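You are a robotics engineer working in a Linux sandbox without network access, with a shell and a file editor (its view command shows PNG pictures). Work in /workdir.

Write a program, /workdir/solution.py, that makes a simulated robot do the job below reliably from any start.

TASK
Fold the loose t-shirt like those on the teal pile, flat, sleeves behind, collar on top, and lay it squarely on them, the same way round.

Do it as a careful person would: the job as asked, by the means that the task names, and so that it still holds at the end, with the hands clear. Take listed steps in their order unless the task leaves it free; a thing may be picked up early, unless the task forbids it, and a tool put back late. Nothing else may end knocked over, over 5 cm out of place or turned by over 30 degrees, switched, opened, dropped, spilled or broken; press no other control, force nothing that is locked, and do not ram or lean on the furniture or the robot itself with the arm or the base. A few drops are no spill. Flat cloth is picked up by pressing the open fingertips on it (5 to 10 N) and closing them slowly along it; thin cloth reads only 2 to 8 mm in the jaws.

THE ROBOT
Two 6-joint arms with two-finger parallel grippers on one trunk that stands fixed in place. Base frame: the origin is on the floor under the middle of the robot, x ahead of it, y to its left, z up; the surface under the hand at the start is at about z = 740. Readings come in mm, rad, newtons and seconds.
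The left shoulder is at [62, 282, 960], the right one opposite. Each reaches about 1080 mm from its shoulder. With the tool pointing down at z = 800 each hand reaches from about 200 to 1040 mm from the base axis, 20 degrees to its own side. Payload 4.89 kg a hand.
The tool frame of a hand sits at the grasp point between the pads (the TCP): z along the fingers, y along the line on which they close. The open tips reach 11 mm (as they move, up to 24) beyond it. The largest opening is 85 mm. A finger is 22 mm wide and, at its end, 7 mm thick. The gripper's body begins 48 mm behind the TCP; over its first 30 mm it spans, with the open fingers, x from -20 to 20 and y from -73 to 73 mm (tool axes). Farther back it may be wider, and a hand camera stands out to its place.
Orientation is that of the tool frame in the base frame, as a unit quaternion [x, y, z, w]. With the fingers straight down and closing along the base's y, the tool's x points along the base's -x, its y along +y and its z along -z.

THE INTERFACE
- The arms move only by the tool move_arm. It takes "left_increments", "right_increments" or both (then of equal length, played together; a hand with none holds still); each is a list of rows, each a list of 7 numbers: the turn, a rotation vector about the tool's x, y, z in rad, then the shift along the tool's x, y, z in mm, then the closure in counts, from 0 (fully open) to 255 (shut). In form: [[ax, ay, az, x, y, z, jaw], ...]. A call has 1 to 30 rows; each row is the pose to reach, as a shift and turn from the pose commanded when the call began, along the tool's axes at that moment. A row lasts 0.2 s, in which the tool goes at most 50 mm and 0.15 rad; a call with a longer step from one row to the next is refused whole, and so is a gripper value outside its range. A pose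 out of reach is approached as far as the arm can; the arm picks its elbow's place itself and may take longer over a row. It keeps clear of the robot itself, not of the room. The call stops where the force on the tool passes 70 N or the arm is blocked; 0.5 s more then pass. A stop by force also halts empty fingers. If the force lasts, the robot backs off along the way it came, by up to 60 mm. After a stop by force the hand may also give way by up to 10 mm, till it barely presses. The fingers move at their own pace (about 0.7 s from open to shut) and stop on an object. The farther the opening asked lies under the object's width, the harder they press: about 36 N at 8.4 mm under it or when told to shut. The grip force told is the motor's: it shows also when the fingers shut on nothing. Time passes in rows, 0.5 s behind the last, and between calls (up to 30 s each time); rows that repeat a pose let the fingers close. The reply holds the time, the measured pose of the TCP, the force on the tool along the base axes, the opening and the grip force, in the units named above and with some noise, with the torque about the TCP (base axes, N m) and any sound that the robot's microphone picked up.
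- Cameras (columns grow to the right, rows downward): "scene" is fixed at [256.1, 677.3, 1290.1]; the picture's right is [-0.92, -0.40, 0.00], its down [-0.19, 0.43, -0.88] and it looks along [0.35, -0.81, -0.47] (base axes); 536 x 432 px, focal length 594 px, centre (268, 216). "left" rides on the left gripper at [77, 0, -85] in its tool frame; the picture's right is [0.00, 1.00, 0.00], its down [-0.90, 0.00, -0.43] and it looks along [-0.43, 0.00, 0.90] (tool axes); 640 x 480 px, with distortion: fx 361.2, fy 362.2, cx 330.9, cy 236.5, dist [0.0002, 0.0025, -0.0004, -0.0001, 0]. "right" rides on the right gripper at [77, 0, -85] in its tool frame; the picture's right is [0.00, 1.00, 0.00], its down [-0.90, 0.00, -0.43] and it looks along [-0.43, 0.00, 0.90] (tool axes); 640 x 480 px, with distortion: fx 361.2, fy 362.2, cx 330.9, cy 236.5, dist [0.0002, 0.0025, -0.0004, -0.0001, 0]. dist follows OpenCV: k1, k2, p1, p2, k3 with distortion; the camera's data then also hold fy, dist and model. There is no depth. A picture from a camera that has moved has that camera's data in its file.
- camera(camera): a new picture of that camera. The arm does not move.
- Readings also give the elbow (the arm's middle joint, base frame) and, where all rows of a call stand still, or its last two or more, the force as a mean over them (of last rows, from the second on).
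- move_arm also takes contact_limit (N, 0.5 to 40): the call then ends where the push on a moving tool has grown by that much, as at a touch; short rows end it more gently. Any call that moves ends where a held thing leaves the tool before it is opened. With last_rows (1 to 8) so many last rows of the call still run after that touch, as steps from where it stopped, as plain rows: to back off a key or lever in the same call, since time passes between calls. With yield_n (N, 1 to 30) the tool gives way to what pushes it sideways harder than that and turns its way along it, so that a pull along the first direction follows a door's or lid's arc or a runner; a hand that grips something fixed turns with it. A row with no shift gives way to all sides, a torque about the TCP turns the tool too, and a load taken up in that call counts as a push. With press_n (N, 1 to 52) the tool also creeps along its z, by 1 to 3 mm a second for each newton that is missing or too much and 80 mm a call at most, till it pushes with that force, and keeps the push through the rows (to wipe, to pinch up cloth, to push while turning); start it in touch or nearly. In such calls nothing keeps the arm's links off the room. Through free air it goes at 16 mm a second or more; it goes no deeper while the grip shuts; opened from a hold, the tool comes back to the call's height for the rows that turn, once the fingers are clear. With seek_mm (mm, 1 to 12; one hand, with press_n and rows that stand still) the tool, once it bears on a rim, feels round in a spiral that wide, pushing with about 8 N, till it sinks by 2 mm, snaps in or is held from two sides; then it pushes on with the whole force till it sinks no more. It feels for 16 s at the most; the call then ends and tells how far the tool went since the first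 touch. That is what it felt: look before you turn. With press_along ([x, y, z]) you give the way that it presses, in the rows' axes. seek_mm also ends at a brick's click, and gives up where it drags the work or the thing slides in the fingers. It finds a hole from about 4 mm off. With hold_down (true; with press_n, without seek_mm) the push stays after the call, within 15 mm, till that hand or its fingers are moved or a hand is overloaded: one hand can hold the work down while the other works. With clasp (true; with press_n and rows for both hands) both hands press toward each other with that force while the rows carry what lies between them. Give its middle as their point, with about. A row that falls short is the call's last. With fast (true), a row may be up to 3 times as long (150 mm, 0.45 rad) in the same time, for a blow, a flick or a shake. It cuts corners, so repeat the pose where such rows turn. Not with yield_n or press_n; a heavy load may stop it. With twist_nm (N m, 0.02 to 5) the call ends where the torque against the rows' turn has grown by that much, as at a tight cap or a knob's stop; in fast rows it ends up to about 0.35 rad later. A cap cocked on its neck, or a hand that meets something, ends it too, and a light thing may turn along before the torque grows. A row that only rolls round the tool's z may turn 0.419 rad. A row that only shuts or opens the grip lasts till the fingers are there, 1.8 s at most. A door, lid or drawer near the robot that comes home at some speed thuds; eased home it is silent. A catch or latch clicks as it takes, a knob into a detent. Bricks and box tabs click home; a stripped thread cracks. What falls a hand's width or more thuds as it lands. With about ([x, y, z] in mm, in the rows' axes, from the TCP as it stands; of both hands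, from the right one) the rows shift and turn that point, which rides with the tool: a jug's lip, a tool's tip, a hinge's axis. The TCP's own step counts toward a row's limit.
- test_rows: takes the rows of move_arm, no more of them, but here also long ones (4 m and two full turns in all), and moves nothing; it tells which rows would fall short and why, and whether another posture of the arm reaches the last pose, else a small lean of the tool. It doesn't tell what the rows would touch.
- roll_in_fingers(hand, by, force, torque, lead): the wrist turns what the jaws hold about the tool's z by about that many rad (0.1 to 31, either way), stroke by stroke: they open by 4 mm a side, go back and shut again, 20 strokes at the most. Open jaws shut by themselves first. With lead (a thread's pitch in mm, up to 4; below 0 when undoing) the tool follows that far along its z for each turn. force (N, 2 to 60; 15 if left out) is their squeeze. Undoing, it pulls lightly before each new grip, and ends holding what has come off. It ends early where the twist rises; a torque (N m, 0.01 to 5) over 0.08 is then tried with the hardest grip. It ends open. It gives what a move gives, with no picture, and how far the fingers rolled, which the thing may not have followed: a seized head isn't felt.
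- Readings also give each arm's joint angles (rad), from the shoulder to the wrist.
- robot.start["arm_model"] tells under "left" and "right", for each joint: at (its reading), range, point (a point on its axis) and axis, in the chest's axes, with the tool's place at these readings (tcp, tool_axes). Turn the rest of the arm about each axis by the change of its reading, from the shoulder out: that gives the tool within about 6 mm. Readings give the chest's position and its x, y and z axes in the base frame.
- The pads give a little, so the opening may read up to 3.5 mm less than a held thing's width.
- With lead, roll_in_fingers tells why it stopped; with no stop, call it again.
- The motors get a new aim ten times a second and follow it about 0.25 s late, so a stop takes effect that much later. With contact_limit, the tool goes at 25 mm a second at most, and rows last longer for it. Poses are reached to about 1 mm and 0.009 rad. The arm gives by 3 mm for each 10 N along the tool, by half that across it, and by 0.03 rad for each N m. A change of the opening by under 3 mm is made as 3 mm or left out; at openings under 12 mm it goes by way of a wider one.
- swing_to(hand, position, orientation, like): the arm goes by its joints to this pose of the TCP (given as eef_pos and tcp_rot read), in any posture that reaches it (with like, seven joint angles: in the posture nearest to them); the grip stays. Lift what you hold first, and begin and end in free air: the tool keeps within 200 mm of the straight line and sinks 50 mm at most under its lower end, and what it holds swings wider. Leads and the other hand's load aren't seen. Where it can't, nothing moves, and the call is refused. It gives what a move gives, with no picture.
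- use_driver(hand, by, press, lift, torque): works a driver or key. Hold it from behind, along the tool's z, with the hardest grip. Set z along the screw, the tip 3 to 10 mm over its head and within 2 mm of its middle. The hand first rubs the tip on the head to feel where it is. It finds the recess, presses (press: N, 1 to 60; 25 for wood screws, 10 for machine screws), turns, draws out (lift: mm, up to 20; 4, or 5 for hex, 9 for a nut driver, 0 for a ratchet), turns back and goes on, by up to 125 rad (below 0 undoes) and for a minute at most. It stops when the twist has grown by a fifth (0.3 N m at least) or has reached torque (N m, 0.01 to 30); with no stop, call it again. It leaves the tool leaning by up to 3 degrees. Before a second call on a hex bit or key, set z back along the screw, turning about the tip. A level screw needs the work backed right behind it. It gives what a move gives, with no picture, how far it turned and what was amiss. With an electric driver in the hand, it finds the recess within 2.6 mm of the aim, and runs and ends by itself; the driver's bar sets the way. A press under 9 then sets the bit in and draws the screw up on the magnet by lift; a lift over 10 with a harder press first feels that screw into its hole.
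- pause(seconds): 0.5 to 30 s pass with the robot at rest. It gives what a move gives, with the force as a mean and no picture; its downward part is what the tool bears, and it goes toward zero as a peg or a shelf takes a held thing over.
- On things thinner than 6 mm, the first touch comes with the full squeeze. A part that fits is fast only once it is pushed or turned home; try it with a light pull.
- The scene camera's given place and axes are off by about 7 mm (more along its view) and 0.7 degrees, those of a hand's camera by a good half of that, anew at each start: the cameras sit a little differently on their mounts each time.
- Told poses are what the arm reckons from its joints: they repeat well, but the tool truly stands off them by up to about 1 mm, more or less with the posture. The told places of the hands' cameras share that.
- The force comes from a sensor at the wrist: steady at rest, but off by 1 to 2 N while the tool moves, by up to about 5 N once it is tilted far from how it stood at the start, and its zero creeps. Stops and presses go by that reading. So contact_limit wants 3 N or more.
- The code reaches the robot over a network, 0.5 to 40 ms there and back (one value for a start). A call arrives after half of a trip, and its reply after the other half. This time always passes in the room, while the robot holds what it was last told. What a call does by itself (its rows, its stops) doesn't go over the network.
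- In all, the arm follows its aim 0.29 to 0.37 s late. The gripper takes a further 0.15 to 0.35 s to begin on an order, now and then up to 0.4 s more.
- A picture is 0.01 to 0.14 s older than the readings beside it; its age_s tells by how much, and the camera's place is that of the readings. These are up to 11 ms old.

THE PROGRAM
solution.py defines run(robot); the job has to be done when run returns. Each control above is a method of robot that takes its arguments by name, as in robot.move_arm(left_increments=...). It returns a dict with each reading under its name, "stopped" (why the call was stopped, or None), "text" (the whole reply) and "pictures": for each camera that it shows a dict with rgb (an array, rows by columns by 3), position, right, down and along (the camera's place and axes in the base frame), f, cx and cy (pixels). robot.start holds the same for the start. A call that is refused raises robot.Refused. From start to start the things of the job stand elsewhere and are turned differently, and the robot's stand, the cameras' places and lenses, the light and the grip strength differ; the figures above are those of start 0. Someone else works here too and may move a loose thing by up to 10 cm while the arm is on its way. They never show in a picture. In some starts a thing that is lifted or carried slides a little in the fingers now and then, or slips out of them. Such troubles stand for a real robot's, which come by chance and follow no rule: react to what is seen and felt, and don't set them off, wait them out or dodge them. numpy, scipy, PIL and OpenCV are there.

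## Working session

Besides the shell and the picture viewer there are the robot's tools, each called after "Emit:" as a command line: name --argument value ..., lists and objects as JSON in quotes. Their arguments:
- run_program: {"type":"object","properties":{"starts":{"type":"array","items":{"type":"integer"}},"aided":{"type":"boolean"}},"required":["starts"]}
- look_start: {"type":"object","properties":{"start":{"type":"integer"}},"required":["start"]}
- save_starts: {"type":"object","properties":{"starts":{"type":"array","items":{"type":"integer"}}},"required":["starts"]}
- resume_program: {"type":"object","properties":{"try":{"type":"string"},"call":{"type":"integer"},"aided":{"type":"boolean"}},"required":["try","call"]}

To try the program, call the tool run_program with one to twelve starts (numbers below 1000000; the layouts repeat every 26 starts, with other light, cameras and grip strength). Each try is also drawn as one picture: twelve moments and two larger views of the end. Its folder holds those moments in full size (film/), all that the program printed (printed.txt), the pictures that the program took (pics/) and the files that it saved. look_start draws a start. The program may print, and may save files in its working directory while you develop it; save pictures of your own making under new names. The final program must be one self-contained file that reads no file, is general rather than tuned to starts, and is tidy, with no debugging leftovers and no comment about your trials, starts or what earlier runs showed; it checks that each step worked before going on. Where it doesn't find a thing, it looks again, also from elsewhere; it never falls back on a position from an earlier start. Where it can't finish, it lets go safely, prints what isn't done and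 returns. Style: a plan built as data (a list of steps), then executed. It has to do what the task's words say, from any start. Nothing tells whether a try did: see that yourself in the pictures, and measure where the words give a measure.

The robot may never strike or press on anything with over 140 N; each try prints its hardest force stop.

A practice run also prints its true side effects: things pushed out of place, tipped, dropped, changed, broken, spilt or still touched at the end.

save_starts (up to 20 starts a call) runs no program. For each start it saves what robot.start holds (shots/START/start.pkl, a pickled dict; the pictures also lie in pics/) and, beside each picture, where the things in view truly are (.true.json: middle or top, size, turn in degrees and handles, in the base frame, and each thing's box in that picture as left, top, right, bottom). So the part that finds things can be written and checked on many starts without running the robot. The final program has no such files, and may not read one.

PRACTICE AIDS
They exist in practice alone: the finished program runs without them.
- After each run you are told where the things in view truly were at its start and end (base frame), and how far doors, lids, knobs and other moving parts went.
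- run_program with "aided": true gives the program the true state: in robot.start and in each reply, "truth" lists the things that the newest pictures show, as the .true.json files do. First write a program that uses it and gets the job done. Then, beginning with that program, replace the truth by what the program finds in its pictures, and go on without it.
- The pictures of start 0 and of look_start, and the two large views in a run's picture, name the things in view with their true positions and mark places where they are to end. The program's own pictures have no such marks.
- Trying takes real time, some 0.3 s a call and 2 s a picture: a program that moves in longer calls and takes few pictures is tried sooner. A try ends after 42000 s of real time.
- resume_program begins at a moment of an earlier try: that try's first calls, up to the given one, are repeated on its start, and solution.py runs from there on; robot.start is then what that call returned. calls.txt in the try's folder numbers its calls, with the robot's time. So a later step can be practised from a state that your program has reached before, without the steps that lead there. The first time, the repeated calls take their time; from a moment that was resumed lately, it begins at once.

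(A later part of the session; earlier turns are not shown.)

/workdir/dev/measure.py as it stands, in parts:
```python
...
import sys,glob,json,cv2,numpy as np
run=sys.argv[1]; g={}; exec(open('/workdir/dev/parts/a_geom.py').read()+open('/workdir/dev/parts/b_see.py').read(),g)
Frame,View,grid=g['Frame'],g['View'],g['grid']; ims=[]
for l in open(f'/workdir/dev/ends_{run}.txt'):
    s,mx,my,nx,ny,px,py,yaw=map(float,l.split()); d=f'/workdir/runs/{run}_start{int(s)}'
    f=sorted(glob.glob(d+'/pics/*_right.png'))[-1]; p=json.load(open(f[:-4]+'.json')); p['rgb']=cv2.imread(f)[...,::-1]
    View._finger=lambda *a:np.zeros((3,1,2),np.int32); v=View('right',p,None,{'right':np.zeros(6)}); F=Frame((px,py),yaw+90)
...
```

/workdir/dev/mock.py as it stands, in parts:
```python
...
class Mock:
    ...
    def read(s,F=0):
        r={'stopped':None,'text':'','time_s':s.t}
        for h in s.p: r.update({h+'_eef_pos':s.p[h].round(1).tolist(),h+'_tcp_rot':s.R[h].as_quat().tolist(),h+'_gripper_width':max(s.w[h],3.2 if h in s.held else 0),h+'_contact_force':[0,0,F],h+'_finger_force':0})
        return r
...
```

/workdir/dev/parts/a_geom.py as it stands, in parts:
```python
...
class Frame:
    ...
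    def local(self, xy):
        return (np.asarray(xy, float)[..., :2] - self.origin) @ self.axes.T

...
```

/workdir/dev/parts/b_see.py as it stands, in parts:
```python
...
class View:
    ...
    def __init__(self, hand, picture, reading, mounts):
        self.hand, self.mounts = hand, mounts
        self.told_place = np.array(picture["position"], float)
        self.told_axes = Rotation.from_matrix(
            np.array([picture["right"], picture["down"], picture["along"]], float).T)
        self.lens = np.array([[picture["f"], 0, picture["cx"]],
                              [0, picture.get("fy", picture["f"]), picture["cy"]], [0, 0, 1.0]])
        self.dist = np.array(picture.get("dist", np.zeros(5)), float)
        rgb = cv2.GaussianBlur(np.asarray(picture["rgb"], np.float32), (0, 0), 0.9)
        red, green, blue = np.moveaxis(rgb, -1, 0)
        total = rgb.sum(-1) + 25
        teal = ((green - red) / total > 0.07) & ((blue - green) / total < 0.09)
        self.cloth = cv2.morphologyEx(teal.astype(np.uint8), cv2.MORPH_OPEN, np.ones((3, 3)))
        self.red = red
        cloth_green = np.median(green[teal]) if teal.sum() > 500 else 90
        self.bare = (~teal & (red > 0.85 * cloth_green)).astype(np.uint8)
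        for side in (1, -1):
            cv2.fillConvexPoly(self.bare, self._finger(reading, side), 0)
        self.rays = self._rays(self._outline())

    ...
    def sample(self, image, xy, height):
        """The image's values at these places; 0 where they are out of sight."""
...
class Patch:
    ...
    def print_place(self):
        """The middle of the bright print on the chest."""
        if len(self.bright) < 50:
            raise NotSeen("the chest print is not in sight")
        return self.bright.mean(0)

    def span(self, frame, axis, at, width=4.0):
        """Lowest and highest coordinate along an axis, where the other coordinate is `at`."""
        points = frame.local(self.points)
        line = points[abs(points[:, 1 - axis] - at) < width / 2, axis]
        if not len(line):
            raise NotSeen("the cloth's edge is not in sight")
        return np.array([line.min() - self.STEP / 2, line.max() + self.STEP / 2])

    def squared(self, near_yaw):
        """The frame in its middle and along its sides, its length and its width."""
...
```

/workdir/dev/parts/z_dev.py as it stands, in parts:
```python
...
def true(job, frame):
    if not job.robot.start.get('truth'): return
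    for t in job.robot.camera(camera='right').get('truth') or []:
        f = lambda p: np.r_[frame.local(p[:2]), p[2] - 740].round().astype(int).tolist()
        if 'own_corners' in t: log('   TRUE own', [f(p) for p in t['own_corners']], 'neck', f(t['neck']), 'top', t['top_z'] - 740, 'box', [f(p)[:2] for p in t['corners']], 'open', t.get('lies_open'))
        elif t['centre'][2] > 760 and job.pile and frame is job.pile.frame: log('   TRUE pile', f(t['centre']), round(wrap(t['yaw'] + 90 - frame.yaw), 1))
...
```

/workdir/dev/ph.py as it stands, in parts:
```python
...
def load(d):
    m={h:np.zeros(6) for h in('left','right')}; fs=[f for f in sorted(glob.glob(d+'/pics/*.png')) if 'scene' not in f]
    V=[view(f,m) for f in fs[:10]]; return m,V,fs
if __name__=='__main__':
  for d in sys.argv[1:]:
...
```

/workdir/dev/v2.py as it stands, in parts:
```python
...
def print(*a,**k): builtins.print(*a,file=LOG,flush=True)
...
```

```bash
cd /workdir && for d in runs/033_* runs/034_*; do echo "$(basename $d) $(awk '{printf "%s", ($4=="move_arm")?"m":($4=="camera")?"c":"t"}' $d/calls.txt)"; done
python3 - <<'E'
import glob,json,cv2,numpy as np
g={}; exec(open('/workdir/dev/parts/a_geom.py').read()+open('/workdir/dev/parts/b_see.py').read(),g)
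Frame,View,grid=g['Frame'],g['View'],g['grid']
View._finger=lambda *a:np.zeros((3,1,2),np.int32)
rows=[]
ends={int(l.split()[0]):list(map(float,l.split()[1:])) for r in('033','034') for l in open(f'dev/ends_{r}.txt')}
top,bot=[],[]
for s,r in((1620,'034'),(1636,'034'),(1615,'034'),(1570,'033')):
    d=f'runs/{r}_start{s}'; px,py,yaw=ends[s][4:]; F=Frame((px,py),yaw+90)
    fs=sorted(glob.glob(d+'/pics/*_right.png'))
    def pic(f,h):
        p=json.load(open(f[:-4]+'.json')); p['rgb']=cv2.imread(f)[...,::-1]
        v=View('right',p,None,{'right':np.zeros(6)}); uv,xy=grid(F,(-170,170),(-160,160),1.0)
        im=v.sample(np.ascontiguousarray(p['rgb']),xy,h)[::-1,::-1,::-1]
        im=np.clip(im*(150/max(np.percentile(im[...,1],30),60))**.7,0,255).astype(np.uint8).copy()
        cv2.rectangle(im,(160-107,170-122),(160+107,170+122),(0,255,255),1); cv2.putText(im,str(s),(3,334),0,.5,(0,0,255),1); return im
    last=np.array(json.load(open(fs[-1][:-4]+'.json'))['position'])
    before=min(fs[:-1],key=lambda f:np.linalg.norm(np.array(json.load(open(f[:-4]+'.json'))['position'])-last))
    top.append(pic(before,35)); bot.append(pic(fs[-1],55))
cv2.imwrite('dev/cmp_pile.png',np.vstack([np.hstack(top),np.hstack(bot)]))
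E
```

```text
033_start1569 mccmccmcmcmctmccmmmmmmmmccttttmccmmmmmmmmcctmccmmmmmmmmccttmccmmmmmmmmmccmcttttmccmmmmmmmmmmmmmc
033_start1570 mccmccmcmcmctmccmmmmmmmmcctmccmmmmmmmmcctttmccmmmmmmmmccttmccmmmmmmmmccmcttttttttttttttttttmccmmmmmmmmmmmmmc
033_start1571 mccmccmcmcmctmccmmmmmmmmcctmccmmmmmmmmcctmccmmmmmmmmcctttttmccmmmmmmmmmccmctttmccmmmmmmmmmmmmmc
033_start1572 mccmccmcmcmctmccmmmmmmmmcctmccmmmmmmmmcctmccmmmmmmmmccttmccmmmmmmmmmmccmctttttttmccmmmmmmmmmmmmmc
033_start1573 mccmccmcmcmctmccmmmmmmmmcctmccmmmmmmmmccttttmccmmmmmmmmccttmccmmmmmmmmmccmctttttttmccmmmmmmmmmmmmc
033_start1574 mccmccmcmcmctmccmmmmmmmmcctmccmmmmmmmmcctttmccmmmmmmmmccttmccmmmmmmmmmccmctttmccmmmmmmmmmmmmmc
033_start1575 mccmccmcmcmctmccmmmmmmmmcctmccmmmmmmmmcctttmccmmmmmmmmccttmccmmmmmmmmmccmcttttmccmmmmmmmmmmmmmc
033_start1576 mccmccmcmcmctmccmmmmmmmmcctmccmmmmmmmmcctmccmmmmmmmmmccttmccmmmmmmmmmccmcttttmccmmmmmmmmmmmmc
033_start1577 mccmccmcmcmctmccmmmmmmmmcctmccmmmmmmmmcctmccmmmmmmmmccttmccmmmmmmmmccmcttttmccmmmmmmmmmmmmmc
033_start1578 mccmccmcmcmctmccmmmmmmmmcctmccmmmmmmmmcctmccmmmmmmmmccttmccmmmmmmmmmccmctttttttttmccmmmmmmmmmmmmmc
033_start1579 mccmccmcmcmctmccmmmmmmmmcctmccmmmmmmmmcctmccmmmmmmmmccttmccmmmmmmmmmccmcttttmccmmmmmmmmmmmmc
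033_start1585 mccmccmcmcmctmccmmmmmmmmcctmccmmmmmmmmccttmccmmmmmmmmccttmccmmmmmmmmmccmctttttttmccmmmmmmmmmmmmmc
034_start1612 mccmccmcmcmctmccmmmmmmmmcctmccmmmmmmmmcctmccmmmmmmmmccttmccmmmmmmmmmccmcttttmccmmmmmmmmmmmmc
034_start1613 mccmccmcmcmctmccmmmmmmmmcctmccmmmmmmmmcctmccmmmmmmmmccttmccmmmmmmmmmccmcttttmccmmmmmmmmmmmmmc
034_start1614 mccmccmcmcmctmccmmmmmmmmccttttmccmmmmmmmmccttttttttttttttttmcmmmmmmmccttmccmmmmmmmmccttmccmmmmmmmmmccmctttttttmccmmmmmmmmmmmmc
034_start1615 mccmccmcmcmctmccmmmmmmmmcctmccmmmmmmmmcctttmccmmmmmmmmccttmccmmmmmmmmccmcttttttttttttmccmmmmmmmmmmmmmmc
034_start1616 mccmccmcmcmctmccmmmmmmmmcctmccmmmmmmmmcctttmccmmmmmmmmccttmccmmmmmmmmmccttmccmmmmmmmmccmcttttttttttttttttmccmmmmmmmmmmmmmc
034_start1617 mccmccmcmcmctmccmmmmmmmmcctmccmmmmmmmmcctmccmmmmmmmmccttmccmmmmmmmmmccmctttttmccmmmmmmmmmmmmmc
034_start1618 mccmccmcmcmctmccmmmmmmmmcctmccmmmmmmmmccttmccmmmmmmmmmccttmccmmmmmmmmmccmctttttmccmmmmmmmmmmmmmc
034_start1619 mccmccmcmcmctmccmmmmmmmmcctmccmmmmmmmmcctmccmmmmmmmmccttmccmmmmmmmmmccmcttttttmccmmmmmmmmmmmmmc
034_start1620 mccmccmcmcmctmccmmmmmmmmccttttmccmmmmmmmmccttttttttttttttttmcmmmmmmmcctmccmmmmmmmmccttmccmmmmmmmmccmctttmccmmmmmmmmmmmmc
034_start1632 mccmccmcmcmctmccmmmmmmmmcctmccmmmmmmmmmcctttttmccmmmmmmmmmccttmccmmmmmmmmmccmctttmccmmmmmmmmmmmmmc
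034_start1634 mccmccmcmcmctmccmmmmmmmmcctmccmmmmmmmmcctmccmmmmmmmmccttmccmmmmmmmmmccmcttttmccmmmmmmmmmmmmc
034_start1636 mccmccmcmcmctmccmmmmmmmmcctmccmmmmmmmmcctttmccmmmmmmmmccttmccmmmmmmmmmccmctttttmccmmmmmmmmmmmmmc
```

View /workdir/dev/cmp_pile.png

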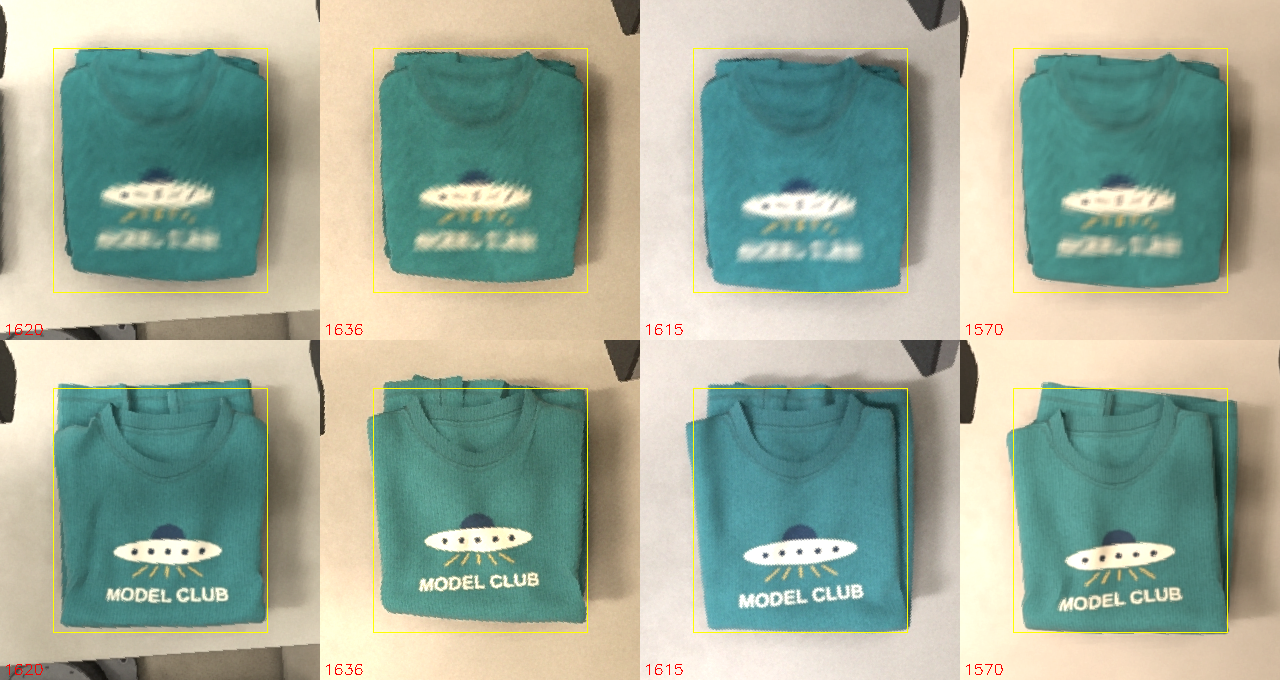

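View /workdir/runs/034_start1620/film.png

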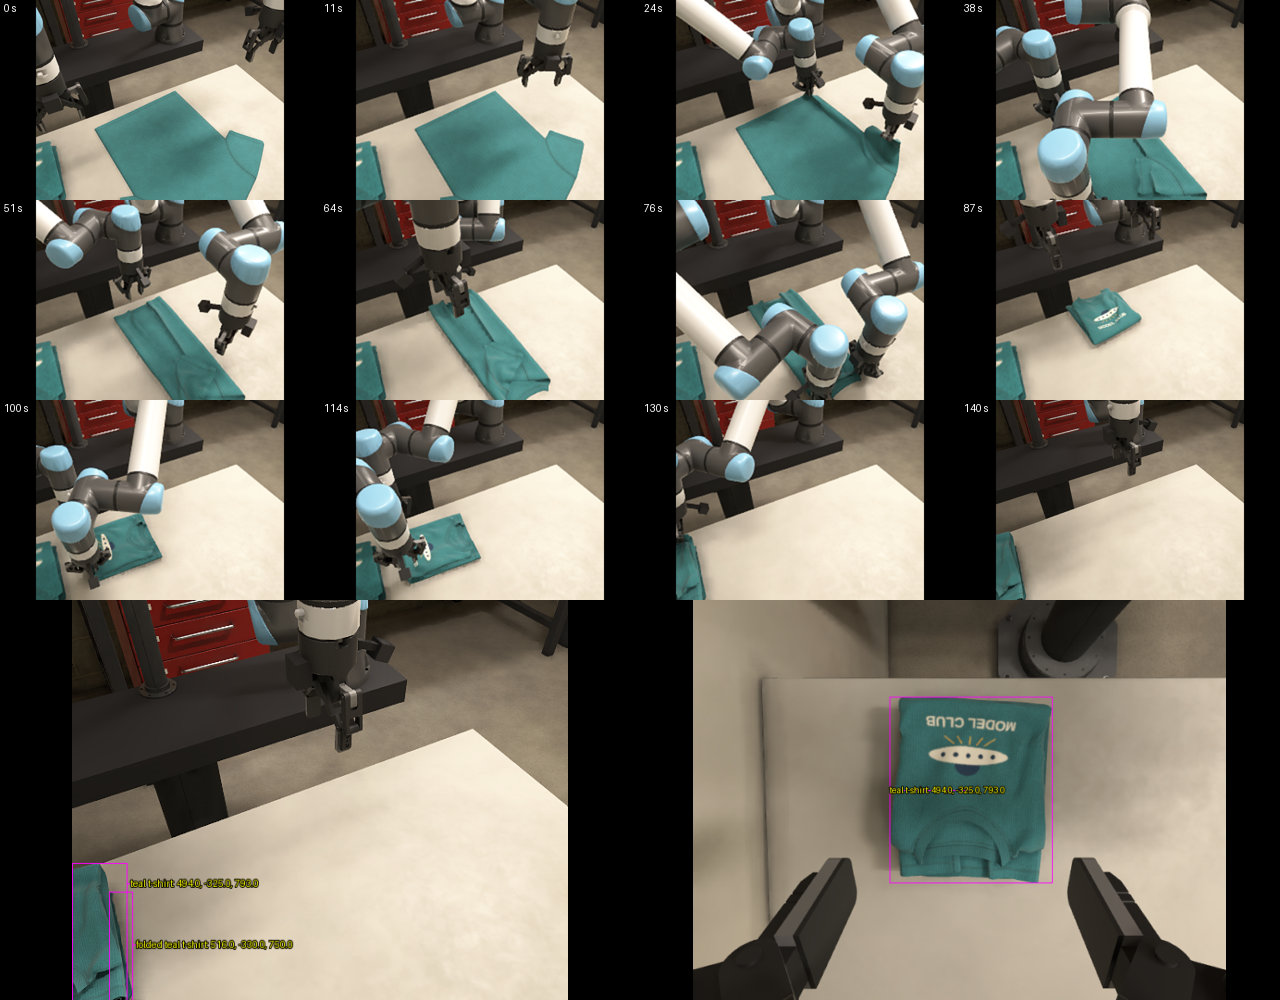

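```bash
cd /workdir && ls dev dev/parts && sed -n 56,92p runs/034_start1616/calls.txt && echo && sed -n 54,72p runs/034_start1612/calls.txt && cat > dev/corners_033_034.txt <<'E'
1569 691 -342 694 -421
1570 521 -546 506 -600
1571 652 -295 682 -380
1572 600 -400 654 -496
1573 490 -266 479 -341
1574 572 -348 573 -404
1575 593 -417 571 -481
1576 556 -350 570 -432
1577 629 -377 638 -445
1578 629 -448 612 -533
1579 553 -378 527 -426
1585 513 -432 510 -516
1612 548 -359 582 -430
1613 536 -343 529 -433
1614 713 -371 698 -435
1615 635 -521 598 -581
1616 477 -367 490 -439
1617 516 -374 532 -468
1618 601 -384 623 -511
1619 557 -438 542 -528
1620 629 -301 621 -350
1632 586 -324 594 -393
1634 497 -348 540 -394
1636 575 -470 542 -537
E
python3 - <<'E'
import numpy as np,glob,json
ends={int(l.split()[0]):list(map(float,l.split()[1:])) for r in('033','034') for l in open(f'dev/ends_{r}.txt')}
out=[]
for l in open('dev/corners_033_034.txt'):
    s,*c=map(float,l.split()); mx,my,nx,ny,px,py,yaw=ends[int(s)]
    a=np.radians(yaw+90); A=np.array([[np.cos(a),np.sin(a)],[-np.sin(a),np.cos(a)]])
    h=(np.reshape(c,(2,2))-[px,py])@A.T; n=A@[nx-px,ny-py]
    out.append((h[:,0].mean()-n[0],h[:,0].max()-n[0],h[:,1].mean()-n[1]))
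    print(int(s),'hem',h.round().tolist(),'neck',n.round(),' hem-neck mean %.0f max %.0f  sideways %.0f'%out[-1])
print(np.mean(out,0),np.std(out,0))
f=sorted(glob.glob('shots/*/pics/*scene.true.json'))[0]; print(open(f).read()[:1500])
E
```

```text
dev:
b_see_017.py
brief.py
cmp_pile.png
cuffs.py
d_job_011.py
d_job_012.py
d_job_016.py
d_job_017.py
d_job_022.py
d_job_025.py
d_job_028.py
drag.py
ends_017.txt
ends_028.txt
ends_033.txt
ends_034.txt
hover.py
kin.py
lib0.py
measure.py
mk.sh
mock.py
mockall.sh
near.py
neck.py
outl.py
ov.py
ov2.py
ov3.py
ov4.py
parts
ph.py
pick.py
plotpath.py
reach2.py
sheet.py
sheet0.png
sheet14.png
sheet21.png
sheet7.png
sleeves.py
sol_017.py
sol_028.py
sol_033.py
stages.py
strip.py
t.png
t1.png
t2.png
test_see.py
three.py
tile.py
tops.py
trace.py
tw.py
two.py
v2.py
z_var_010.py
z_var_011.py
z_var_012.py

dev/parts:
a_geom.py
b_see.py
c_move.py
d_job.py
z_dev.py
z_probe.py
z_var.py
56 73.0 s camera
57 73.1 s test_rows
58 73.2 s test_rows
59 75.1 s move_arm
60 75.1 s camera
61 75.1 s camera
62 76.2 s move_arm
63 77.4 s move_arm
64 78.6 s move_arm
65 81.1 s move_arm
66 82.1 s move_arm
67 83.3 s move_arm
68 84.7 s move_arm
69 86.1 s move_arm
70 87.9 s move_arm
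71 87.9 s camera
72 88.0 s camera
73 88.1 s test_rows
74 88.1 s test_rows
75 89.9 s move_arm
76 89.9 s camera
77 89.9 s camera
78 91.0 s move_arm
79 92.2 s move_arm
80 94.0 s move_arm
81 95.0 s move_arm
82 99.8 s move_arm
83 100.8 s move_arm
84 102.0 s move_arm
85 105.4 s move_arm
86 105.4 s camera
87 105.4 s camera
88 108.6 s move_arm
89 108.6 s camera
90 108.6 s test_rows
91 108.7 s test_rows
92 108.7 s test_rows

54 76.8 s camera
55 77.0 s test_rows
56 77.0 s test_rows
57 78.8 s move_arm
58 78.9 s camera
59 79.0 s camera
60 80.1 s move_arm
61 81.3 s move_arm
62 82.6 s move_arm
63 84.4 s move_arm
64 85.5 s move_arm
65 90.4 s move_arm
66 91.4 s move_arm
67 92.7 s move_arm
68 96.1 s move_arm
69 96.2 s camera
70 96.2 s camera
71 99.4 s move_arm
72 99.4 s camera
1569 hem [[116.0, 39.0], [112.0, -40.0]] neck [105.  -0.]  hem-neck mean 9 max 10  sideways -0
1570 hem [[116.0, 17.0], [103.0, -37.0]] neck [94. 10.]  hem-neck mean 16 max 23  sideways -20
1571 hem [[87.0, 46.0], [112.0, -41.0]] neck [115.  -7.]  hem-neck mean -16 max -3  sideways 9
1572 hem [[102.0, 44.0], [100.0, -66.0]] neck [102.   6.]  hem-neck mean -1 max 0  sideways -17
1573 hem [[122.0, 33.0], [121.0, -43.0]] neck [101.  -5.]  hem-neck mean 21 max 21  sideways 0
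1574 hem [[107.0, 42.0], [96.0, -13.0]] neck [104.   0.]  hem-neck mean -3 max 3  sideways 14
1575 hem [[120.0, 32.0], [112.0, -36.0]] neck [108.  15.]  hem-neck mean 8 max 12  sideways -17
1576 hem [[103.0, 47.0], [89.0, -35.0]] neck [106.  15.]  hem-neck mean -10 max -3  sideways -9
1577 hem [[99.0, 46.0], [107.0, -22.0]] neck [109.   1.]  hem-neck mean -6 max -2  sideways 11
1578 hem [[99.0, 46.0], [110.0, -40.0]] neck [106. -15.]  hem-neck mean -1 max 4  sideways 18
1579 hem [[115.0, 52.0], [91.0, 3.0]] neck [110.   2.]  hem-neck mean -7 max 5  sideways 26
1585 hem [[110.0, 25.0], [107.0, -59.0]] neck [95.  5.]  hem-neck mean 14 max 15  sideways -22
1612 hem [[109.0, 40.0], [113.0, -39.0]] neck [108.   1.]  hem-neck mean 3 max 5  sideways -1
1613 hem [[115.0, 40.0], [121.0, -50.0]] neck [105.  -4.]  hem-neck mean 14 max 16  sideways -0
1614 hem [[116.0, 35.0], [116.0, -31.0]] neck [97.  1.]  hem-neck mean 19 max 19  sideways 1
1615 hem [[131.0, 39.0], [119.0, -31.0]] neck [103.   7.]  hem-neck mean 22 max 28  sideways -3
1616 hem [[100.0, 17.0], [104.0, -56.0]] neck [94.  2.]  hem-neck mean 8 max 10  sideways -21
1617 hem [[101.0, 54.0], [95.0, -41.0]] neck [ 97. -15.]  hem-neck mean 1 max 4  sideways 21
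1618 hem [[114.0, 62.0], [98.0, -66.0]] neck [105.   4.]  hem-neck mean 2 max 10  sideways -5
1619 hem [[112.0, 37.0], [122.0, -53.0]] neck [105.  -7.]  hem-neck mean 12 max 17  sideways -1
1620 hem [[120.0, 36.0], [115.0, -13.0]] neck [90. -4.]  hem-neck mean 27 max 29  sideways 15
1632 hem [[118.0, 31.0], [108.0, -38.0]] neck [114.  10.]  hem-neck mean -2 max 4  sideways -14
1634 hem [[90.0, 35.0], [109.0, -25.0]] neck [106. -13.]  hem-neck mean -6 max 3  sideways 18
1636 hem [[133.0, 43.0], [112.0, -29.0]] neck [101.  10.]  hem-neck mean 21 max 32  sideways -3
[ 5.99414696 10.88296405  0.04762513] [11.27230031 10.18428187 13.89218353]
{"time_s": 0.0, "things": [{"name": "teal t-shirt", "centre": [540.0, 103.0, 742.0], "corners": [[256.0, 246.0, 742.0], [310.0, -115.0, 742.0], [706.0, -150.0, 743.0], [625.0, 393.0, 743.0]], "top_z": 747.0, "own_corners": [[310.0, -115.0, 742.0], [256.0, 246.0, 742.0], [625.0, 393.0, 743.0], [706.0, -150.0, 743.0]], "lies_open": 1.0, "neck": [761.0, 136.0, 742.0], "box": [51, 240, 440, 432]}, {"name": "folded teal t-shirt", "centre": [463.0, -438.0, 771.0], "size": [215.0, 244.0, 21.0], "yaw": -67.0, "tilt": 0, "foot_top_z": [761.0, 781.0], "box": [333, 166, 457, 215]}, {"name": "folded teal t-shirt", "centre": [470.0, -429.0, 750.0], "size": [215.0, 244.0, 21.0], "yaw": -69.0, "tilt": 0, "foot_top_z": [738.0, 762.0], "box": [331, 182, 452, 225]}]}
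```

```bash
cd /workdir && cat dev/three.py dev/stages.py dev/neck.py | cut -c1-260
```

```text
import cv2,numpy as np,glob,sys,re
run=sys.argv[1]; S=sys.argv[2:]; rows=[]
for part in (S[:6],S[6:]):
    for k in range(3):
        r=[]
        for s in part:
            d=f'/workdir/runs/{run}_start{s}'; fs=sorted(glob.glob(d+'/look?.png')); flat=[f for f in fs if cv2.imread(f).shape[0]>340]; pk=[f for f in fs if f not in flat]
            im=cv2.imread((flat[-1],pk[0] if pk else '',d+'/end.png')[k])
            if im is None: im=np.zeros((340,320,3),np.uint8)
            if k==2: im=im[::-1,::-1].copy()
            im=np.vstack([im[20:250],im[470:540]]) if k==0 else im[25:-25]
            im=cv2.resize(im[:,15:-15],None,fx=.72,fy=.72,interpolation=cv2.INTER_AREA); cv2.putText(im,s+(' strip',' half',' end')[k],(3,12),0,.45,(0,0,255),1); r.append(im)
        rows.append(np.hstack(r))
cv2.imwrite('/workdir/dev/t.png',np.vstack(rows))
for s in S:
    L=open(f'/workdir/runs/{run}_start{s}/log.txt').read(); T=re.findall(r'neck (\[.*?\]) top (\d+).*box (.*) open',L); a,b=L.split('fold the collar')
    w=re.findall(r'w(\d\.\d) ',b.split('turn the')[0])[-2:]; sd=re.findall(r'sides (.*) ends',a)[-1]; sd=' '.join('%.0f/%.0f'%tuple(map(float,p.split())) for p in re.findall(r'\[([^\]]*)\]',sd)[::2])
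    print(s,sd,'|',*w,'|',*(['tops',[int(t[1]) for t in T[1:]],'neck',T[-3][0],T[-1][0],T[-1][2].replace(', ',',')] if T else []),len(re.findall('press 6',L)),*re.findall(r'STOP.*',L))
import re,sys,glob
out=[]
for f in glob.glob(f'/workdir/runs/{sys.argv[1]}_start*/log.txt'):
    L=open(f).read(); o=[re.findall(r'variant (.*)',L)[0] if 'variant' in L else '',f.split('/')[-2][9:]]
    for n in (1,2):
        S={k:(eval(t),float(top)) for k,t,top in re.findall(r'STAGE %d (\w) (\[\[.*?\]\]) top (\S+)'%n,L)}
        o.append('|'+' '.join('%s %d/%d'%(k,abs(S[k][0][n-1][1]),S[k][1]) for k in 'bcdf' if k in S))
    o.append('| first moved %d'%(S['f'][0][0][1]-S['a'][0][0][1])); sd=re.findall(r'sides (.*) ends',L)[-1]; o.append(re.findall(r'\[[^\]]*\]',sd)[-1]); o.append('no %d'%L.count(' no: '))
    out.append(' '.join(o))
print('\n'.join(sorted(out)))
import re,sys,glob,cv2,numpy as np
R=[]
for run in sys.argv[1:]:
    for f in sorted(glob.glob(f'/workdir/runs/{run}_start*/log.txt')):
        L=open(f).read()
        if 'check that' not in L: continue
        a=L.split('fold the collar')[0]; sd=re.findall(r'sides (.*) ends',a)[-1]; sd=np.array([list(map(float,p.split())) for p in re.findall(r'\[([^\]]*)\]',sd)])
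        k,o=np.polyfit([25,135,245,345,435],sd.mean(1),1,w=[.6,1,1,1,.8]); pred=-(o+k*486)
        T=[eval(t) for t in re.findall(r'neck (\[.*?\]) top',L)]
        b,g,r=cv2.GaussianBlur(cv2.imread(f[:-7]+'end.png').astype('f4'),(0,0),1).transpose(2,0,1); m=cv2.morphologyEx(np.uint8((g-r)/(r+g+b+25)>.07),cv2.MORPH_OPEN,np.ones((3,3)))
        c=max(cv2.findContours(m,cv2.RETR_EXTERNAL,cv2.CHAIN_APPROX_NONE)[0],key=cv2.contourArea)[:,0]; u,v=169-c[:,1],159-c[:,0]; v=v[u>20]
        R.append([pred,T[-3][1],T[-2][1],-T[-1][1],-(v.min()+v.max())/2,v.max()-v.min(),sd[-1,1]-sd[-1,0],sd[0].mean()-(o+k*25)])
R=np.array(R); np.set_printoptions(precision=2,suppress=True)
print(len(R),'pred half turn end shoulder_mid width strip_w hem'); print('mean',R.mean(0)); print('sd',R.std(0)); print(np.corrcoef(R.T))
for j in (1,2,3,4): p=np.polyfit(R[:,0],R[:,j],1); print(j,p,'resid',np.std(R[:,j]-np.polyval(p,R[:,0])).round(1))
print('width vs strip',np.polyfit(R[:,6],R[:,5],1))
```

```bash
cd /workdir && cat > dev/phases.py <<'E'
"""phases.py RUN START...: strip, packet after the half fold, after the turn, and the end, from a tidy run's pictures."""
import sys,glob,json,cv2,numpy as np
g={}; exec(open('/workdir/dev/parts/a_geom.py').read()+open('/workdir/dev/parts/b_see.py').read(),g)
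Frame,View,grid,Patch=g['Frame'],g['View'],g['grid'],g['Patch']
View._finger=lambda *a:np.zeros((3,1,2),np.int32)
def load(f):
    p=json.load(open(f[:-4]+'.json')); p['rgb']=np.ascontiguousarray(cv2.imread(f)[...,::-1]); h='left' if 'left' in f.split('/')[-1] else 'right'
    return View(h,p,None,{h:np.zeros(6)}),p
def looks(d):
    fs=sorted(glob.glob(d+'/pics/*_left.png')); return [f for f in fs[3:] if json.load(open(f[:-4]+'.json'))['position'][2]>1130]
def top(v,p,F,h,ur=(-150,150),vr=(-140,140)):
    uv,xy=grid(F,ur,vr,1.0); im=v.sample(p['rgb'],xy,h)[::-1,::-1,::-1]
    return np.clip(im*(150/max(np.percentile(im[...,1],30),60))**.7,0,255).astype(np.uint8).copy()
if __name__=='__main__':
    ends={int(l.split()[0]):list(map(float,l.split()[1:])) for f in glob.glob('/workdir/dev/ends_*.txt') for l in open(f)}
    cols=[]
    for a in sys.argv[1:]:
        d=glob.glob(f'/workdir/runs/*_start{a}')[-1]; L=looks(d); col=[]
        for f in (L[-2],L[-1]):
            v,p=load(f); c=np.array(p['position'][:2]); r=np.array(p['right'][:2]); dn=np.array(p['down'][:2]); dn/=np.linalg.norm(dn)
            P=Patch([v],Frame(c+dn*217,0),14,200); F=P.squared(g['bearing'](P.points.mean(0)-P.print_place()))[0]
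            col.append(top(v,p,F,14))
        px,py,yaw=ends[int(a)][4:]; v,p=load(sorted(glob.glob(d+'/pics/*_right.png'))[-1]); col.append(top(v,p,Frame((px,py),yaw+90),55))
        col=np.vstack(col); cv2.putText(col,a,(3,14),0,.5,(0,0,255),1); cols.append(cv2.resize(col,None,fx=.8,fy=.8,interpolation=cv2.INTER_AREA))
    cv2.imwrite('/workdir/dev/t.png',np.hstack(cols))
E
python3 dev/phases.py 1570 1615 1620 1636 1618 1575
```

```text
(no output)
```

View /workdir/dev/t.png

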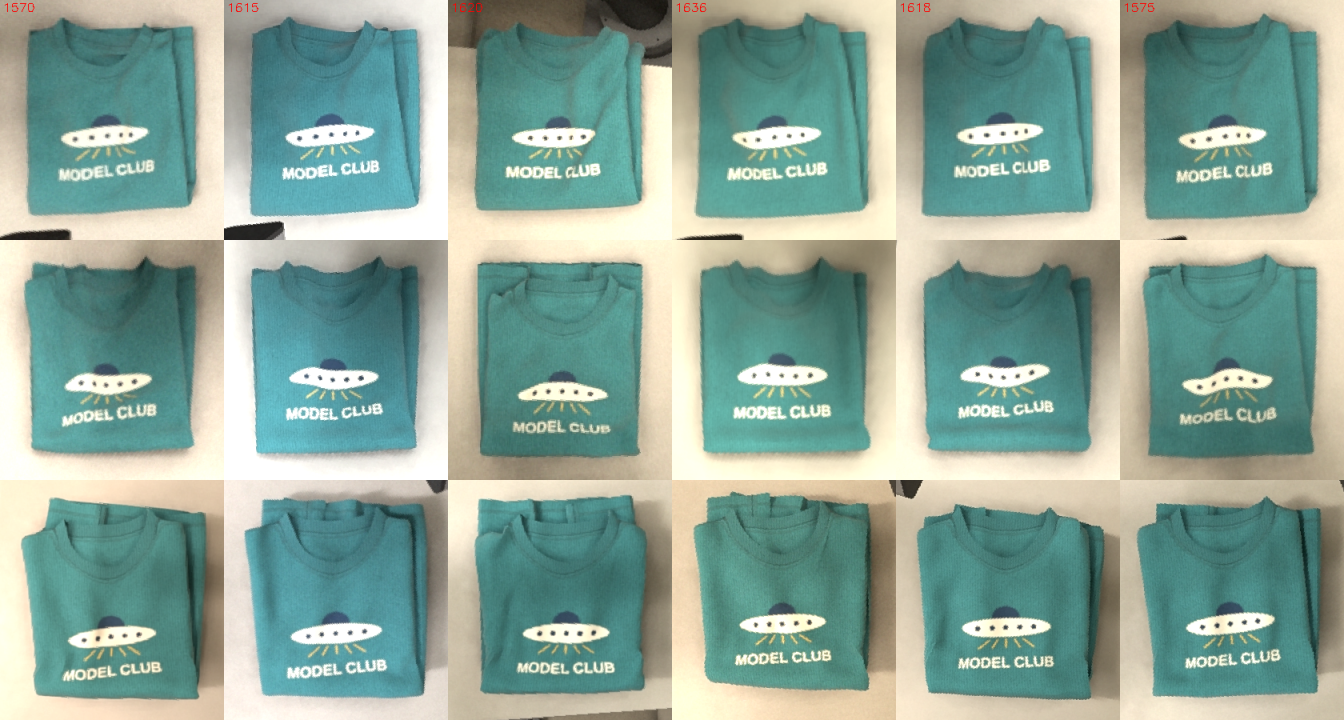

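```bash
cd /workdir && cat > dev/stick.py <<'E'
"""stick.py RUN...: how far the outline goes beyond each side's own median line, in the shirt's own squared frame."""
import sys,glob,cv2,numpy as np
sys.path.insert(0,'/workdir/dev'); from phases import load,Frame,Patch
for run in sys.argv[1:]:
  for l in open(f'/workdir/dev/ends_{run}.txt'):
    s,mx,my,nx,ny,px,py,yaw=map(float,l.split()); d=f'/workdir/runs/{run}_start{int(s)}'
    v,p=load(sorted(glob.glob(d+'/pics/*_right.png'))[-1]); P=Patch([v],Frame((px,py),yaw+90),55,200); F,L,W=P.squared(yaw+90)
    q=F.local(P.points); o=[]
    for ax,half in((0,W/2),(1,L/2)):
        sp=np.array([P.span(F,ax,t) for t in np.linspace(-.85,.85,41)*half]); m=np.median(sp,0)
        o+=[m[0]-q[:,ax].min(),q[:,ax].max()-m[1]]
    print(int(s),'crease %2.0f collar %2.0f right %2.0f left %2.0f'%tuple(o),' size %d x %d turn %4.1f'%(L,W,F.yaw-yaw-90),'neck off own middle %3.0f'%F.local((nx,ny))[1],'  <<<' if max(o)>15 else '')
E
python3 dev/stick.py 033 034
```

```text
1569 crease  1 collar 10 right  1 left  2  size 234 x 205 turn  0.1 neck off own middle  -0 
1570 crease  1 collar  7 right  3 left 13  size 242 x 212 turn -1.0 neck off own middle  19 
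1571 crease  1 collar 10 right  3 left  2  size 233 x 199 turn -1.8 neck off own middle   0 
1572 crease  1 collar  6 right  4 left  6  size 230 x 217 turn -0.7 neck off own middle  12 
1573 crease  1 collar  3 right  3 left  5  size 235 x 199 turn  0.6 neck off own middle  -9 
1574 crease  0 collar  6 right  1 left  1  size 234 x 202 turn  1.9 neck off own middle -13 
1575 crease  2 collar  6 right  6 left  7  size 239 x 216 turn  3.0 neck off own middle  11 
1576 crease  2 collar  8 right  4 left  5  size 238 x 207 turn  3.5 neck off own middle   3 
1577 crease  1 collar  9 right  4 left  4  size 239 x 211 turn  0.6 neck off own middle  -5 
1578 crease  1 collar  8 right  6 left  2  size 236 x 211 turn -1.8 neck off own middle  -5 
1579 crease  2 collar  6 right  3 left  3  size 228 x 202 turn  2.2 neck off own middle  -5 
1585 crease  1 collar  4 right  2 left  5  size 237 x 213 turn -1.5 neck off own middle  16 
1612 crease  0 collar  9 right  3 left  4  size 231 x 202 turn  1.6 neck off own middle  -3 
1613 crease  0 collar  6 right  3 left  4  size 237 x 207 turn -0.7 neck off own middle   0 
1614 crease  1 collar  3 right  5 left  9  size 238 x 204 turn  2.5 neck off own middle  -6 
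1615 crease  2 collar  4 right  1 left  8  size 246 x 214 turn  1.3 neck off own middle  10 
1616 crease  1 collar  4 right  4 left  5  size 236 x 210 turn -0.7 neck off own middle   4 
1617 crease  2 collar  8 right  6 left  2  size 230 x 208 turn -1.6 neck off own middle -10 
1618 crease  2 collar  7 right  4 left  8  size 234 x 220 turn -0.9 neck off own middle   8 
1619 crease  1 collar  0 right -0 left  4  size 230 x 205 turn -0.4 neck off own middle   1 
1620 crease  0 collar  3 right  5 left  5  size 242 x 202 turn  1.0 neck off own middle  -3 
1632 crease  3 collar 10 right  7 left  7  size 240 x 211 turn  1.6 neck off own middle   8 
1634 crease  1 collar  4 right  3 left  3  size 228 x 204 turn -0.3 neck off own middle -11 
1636 crease  2 collar  5 right  0 left  9  size 241 x 210 turn  0.6 neck off own middle  11 
```

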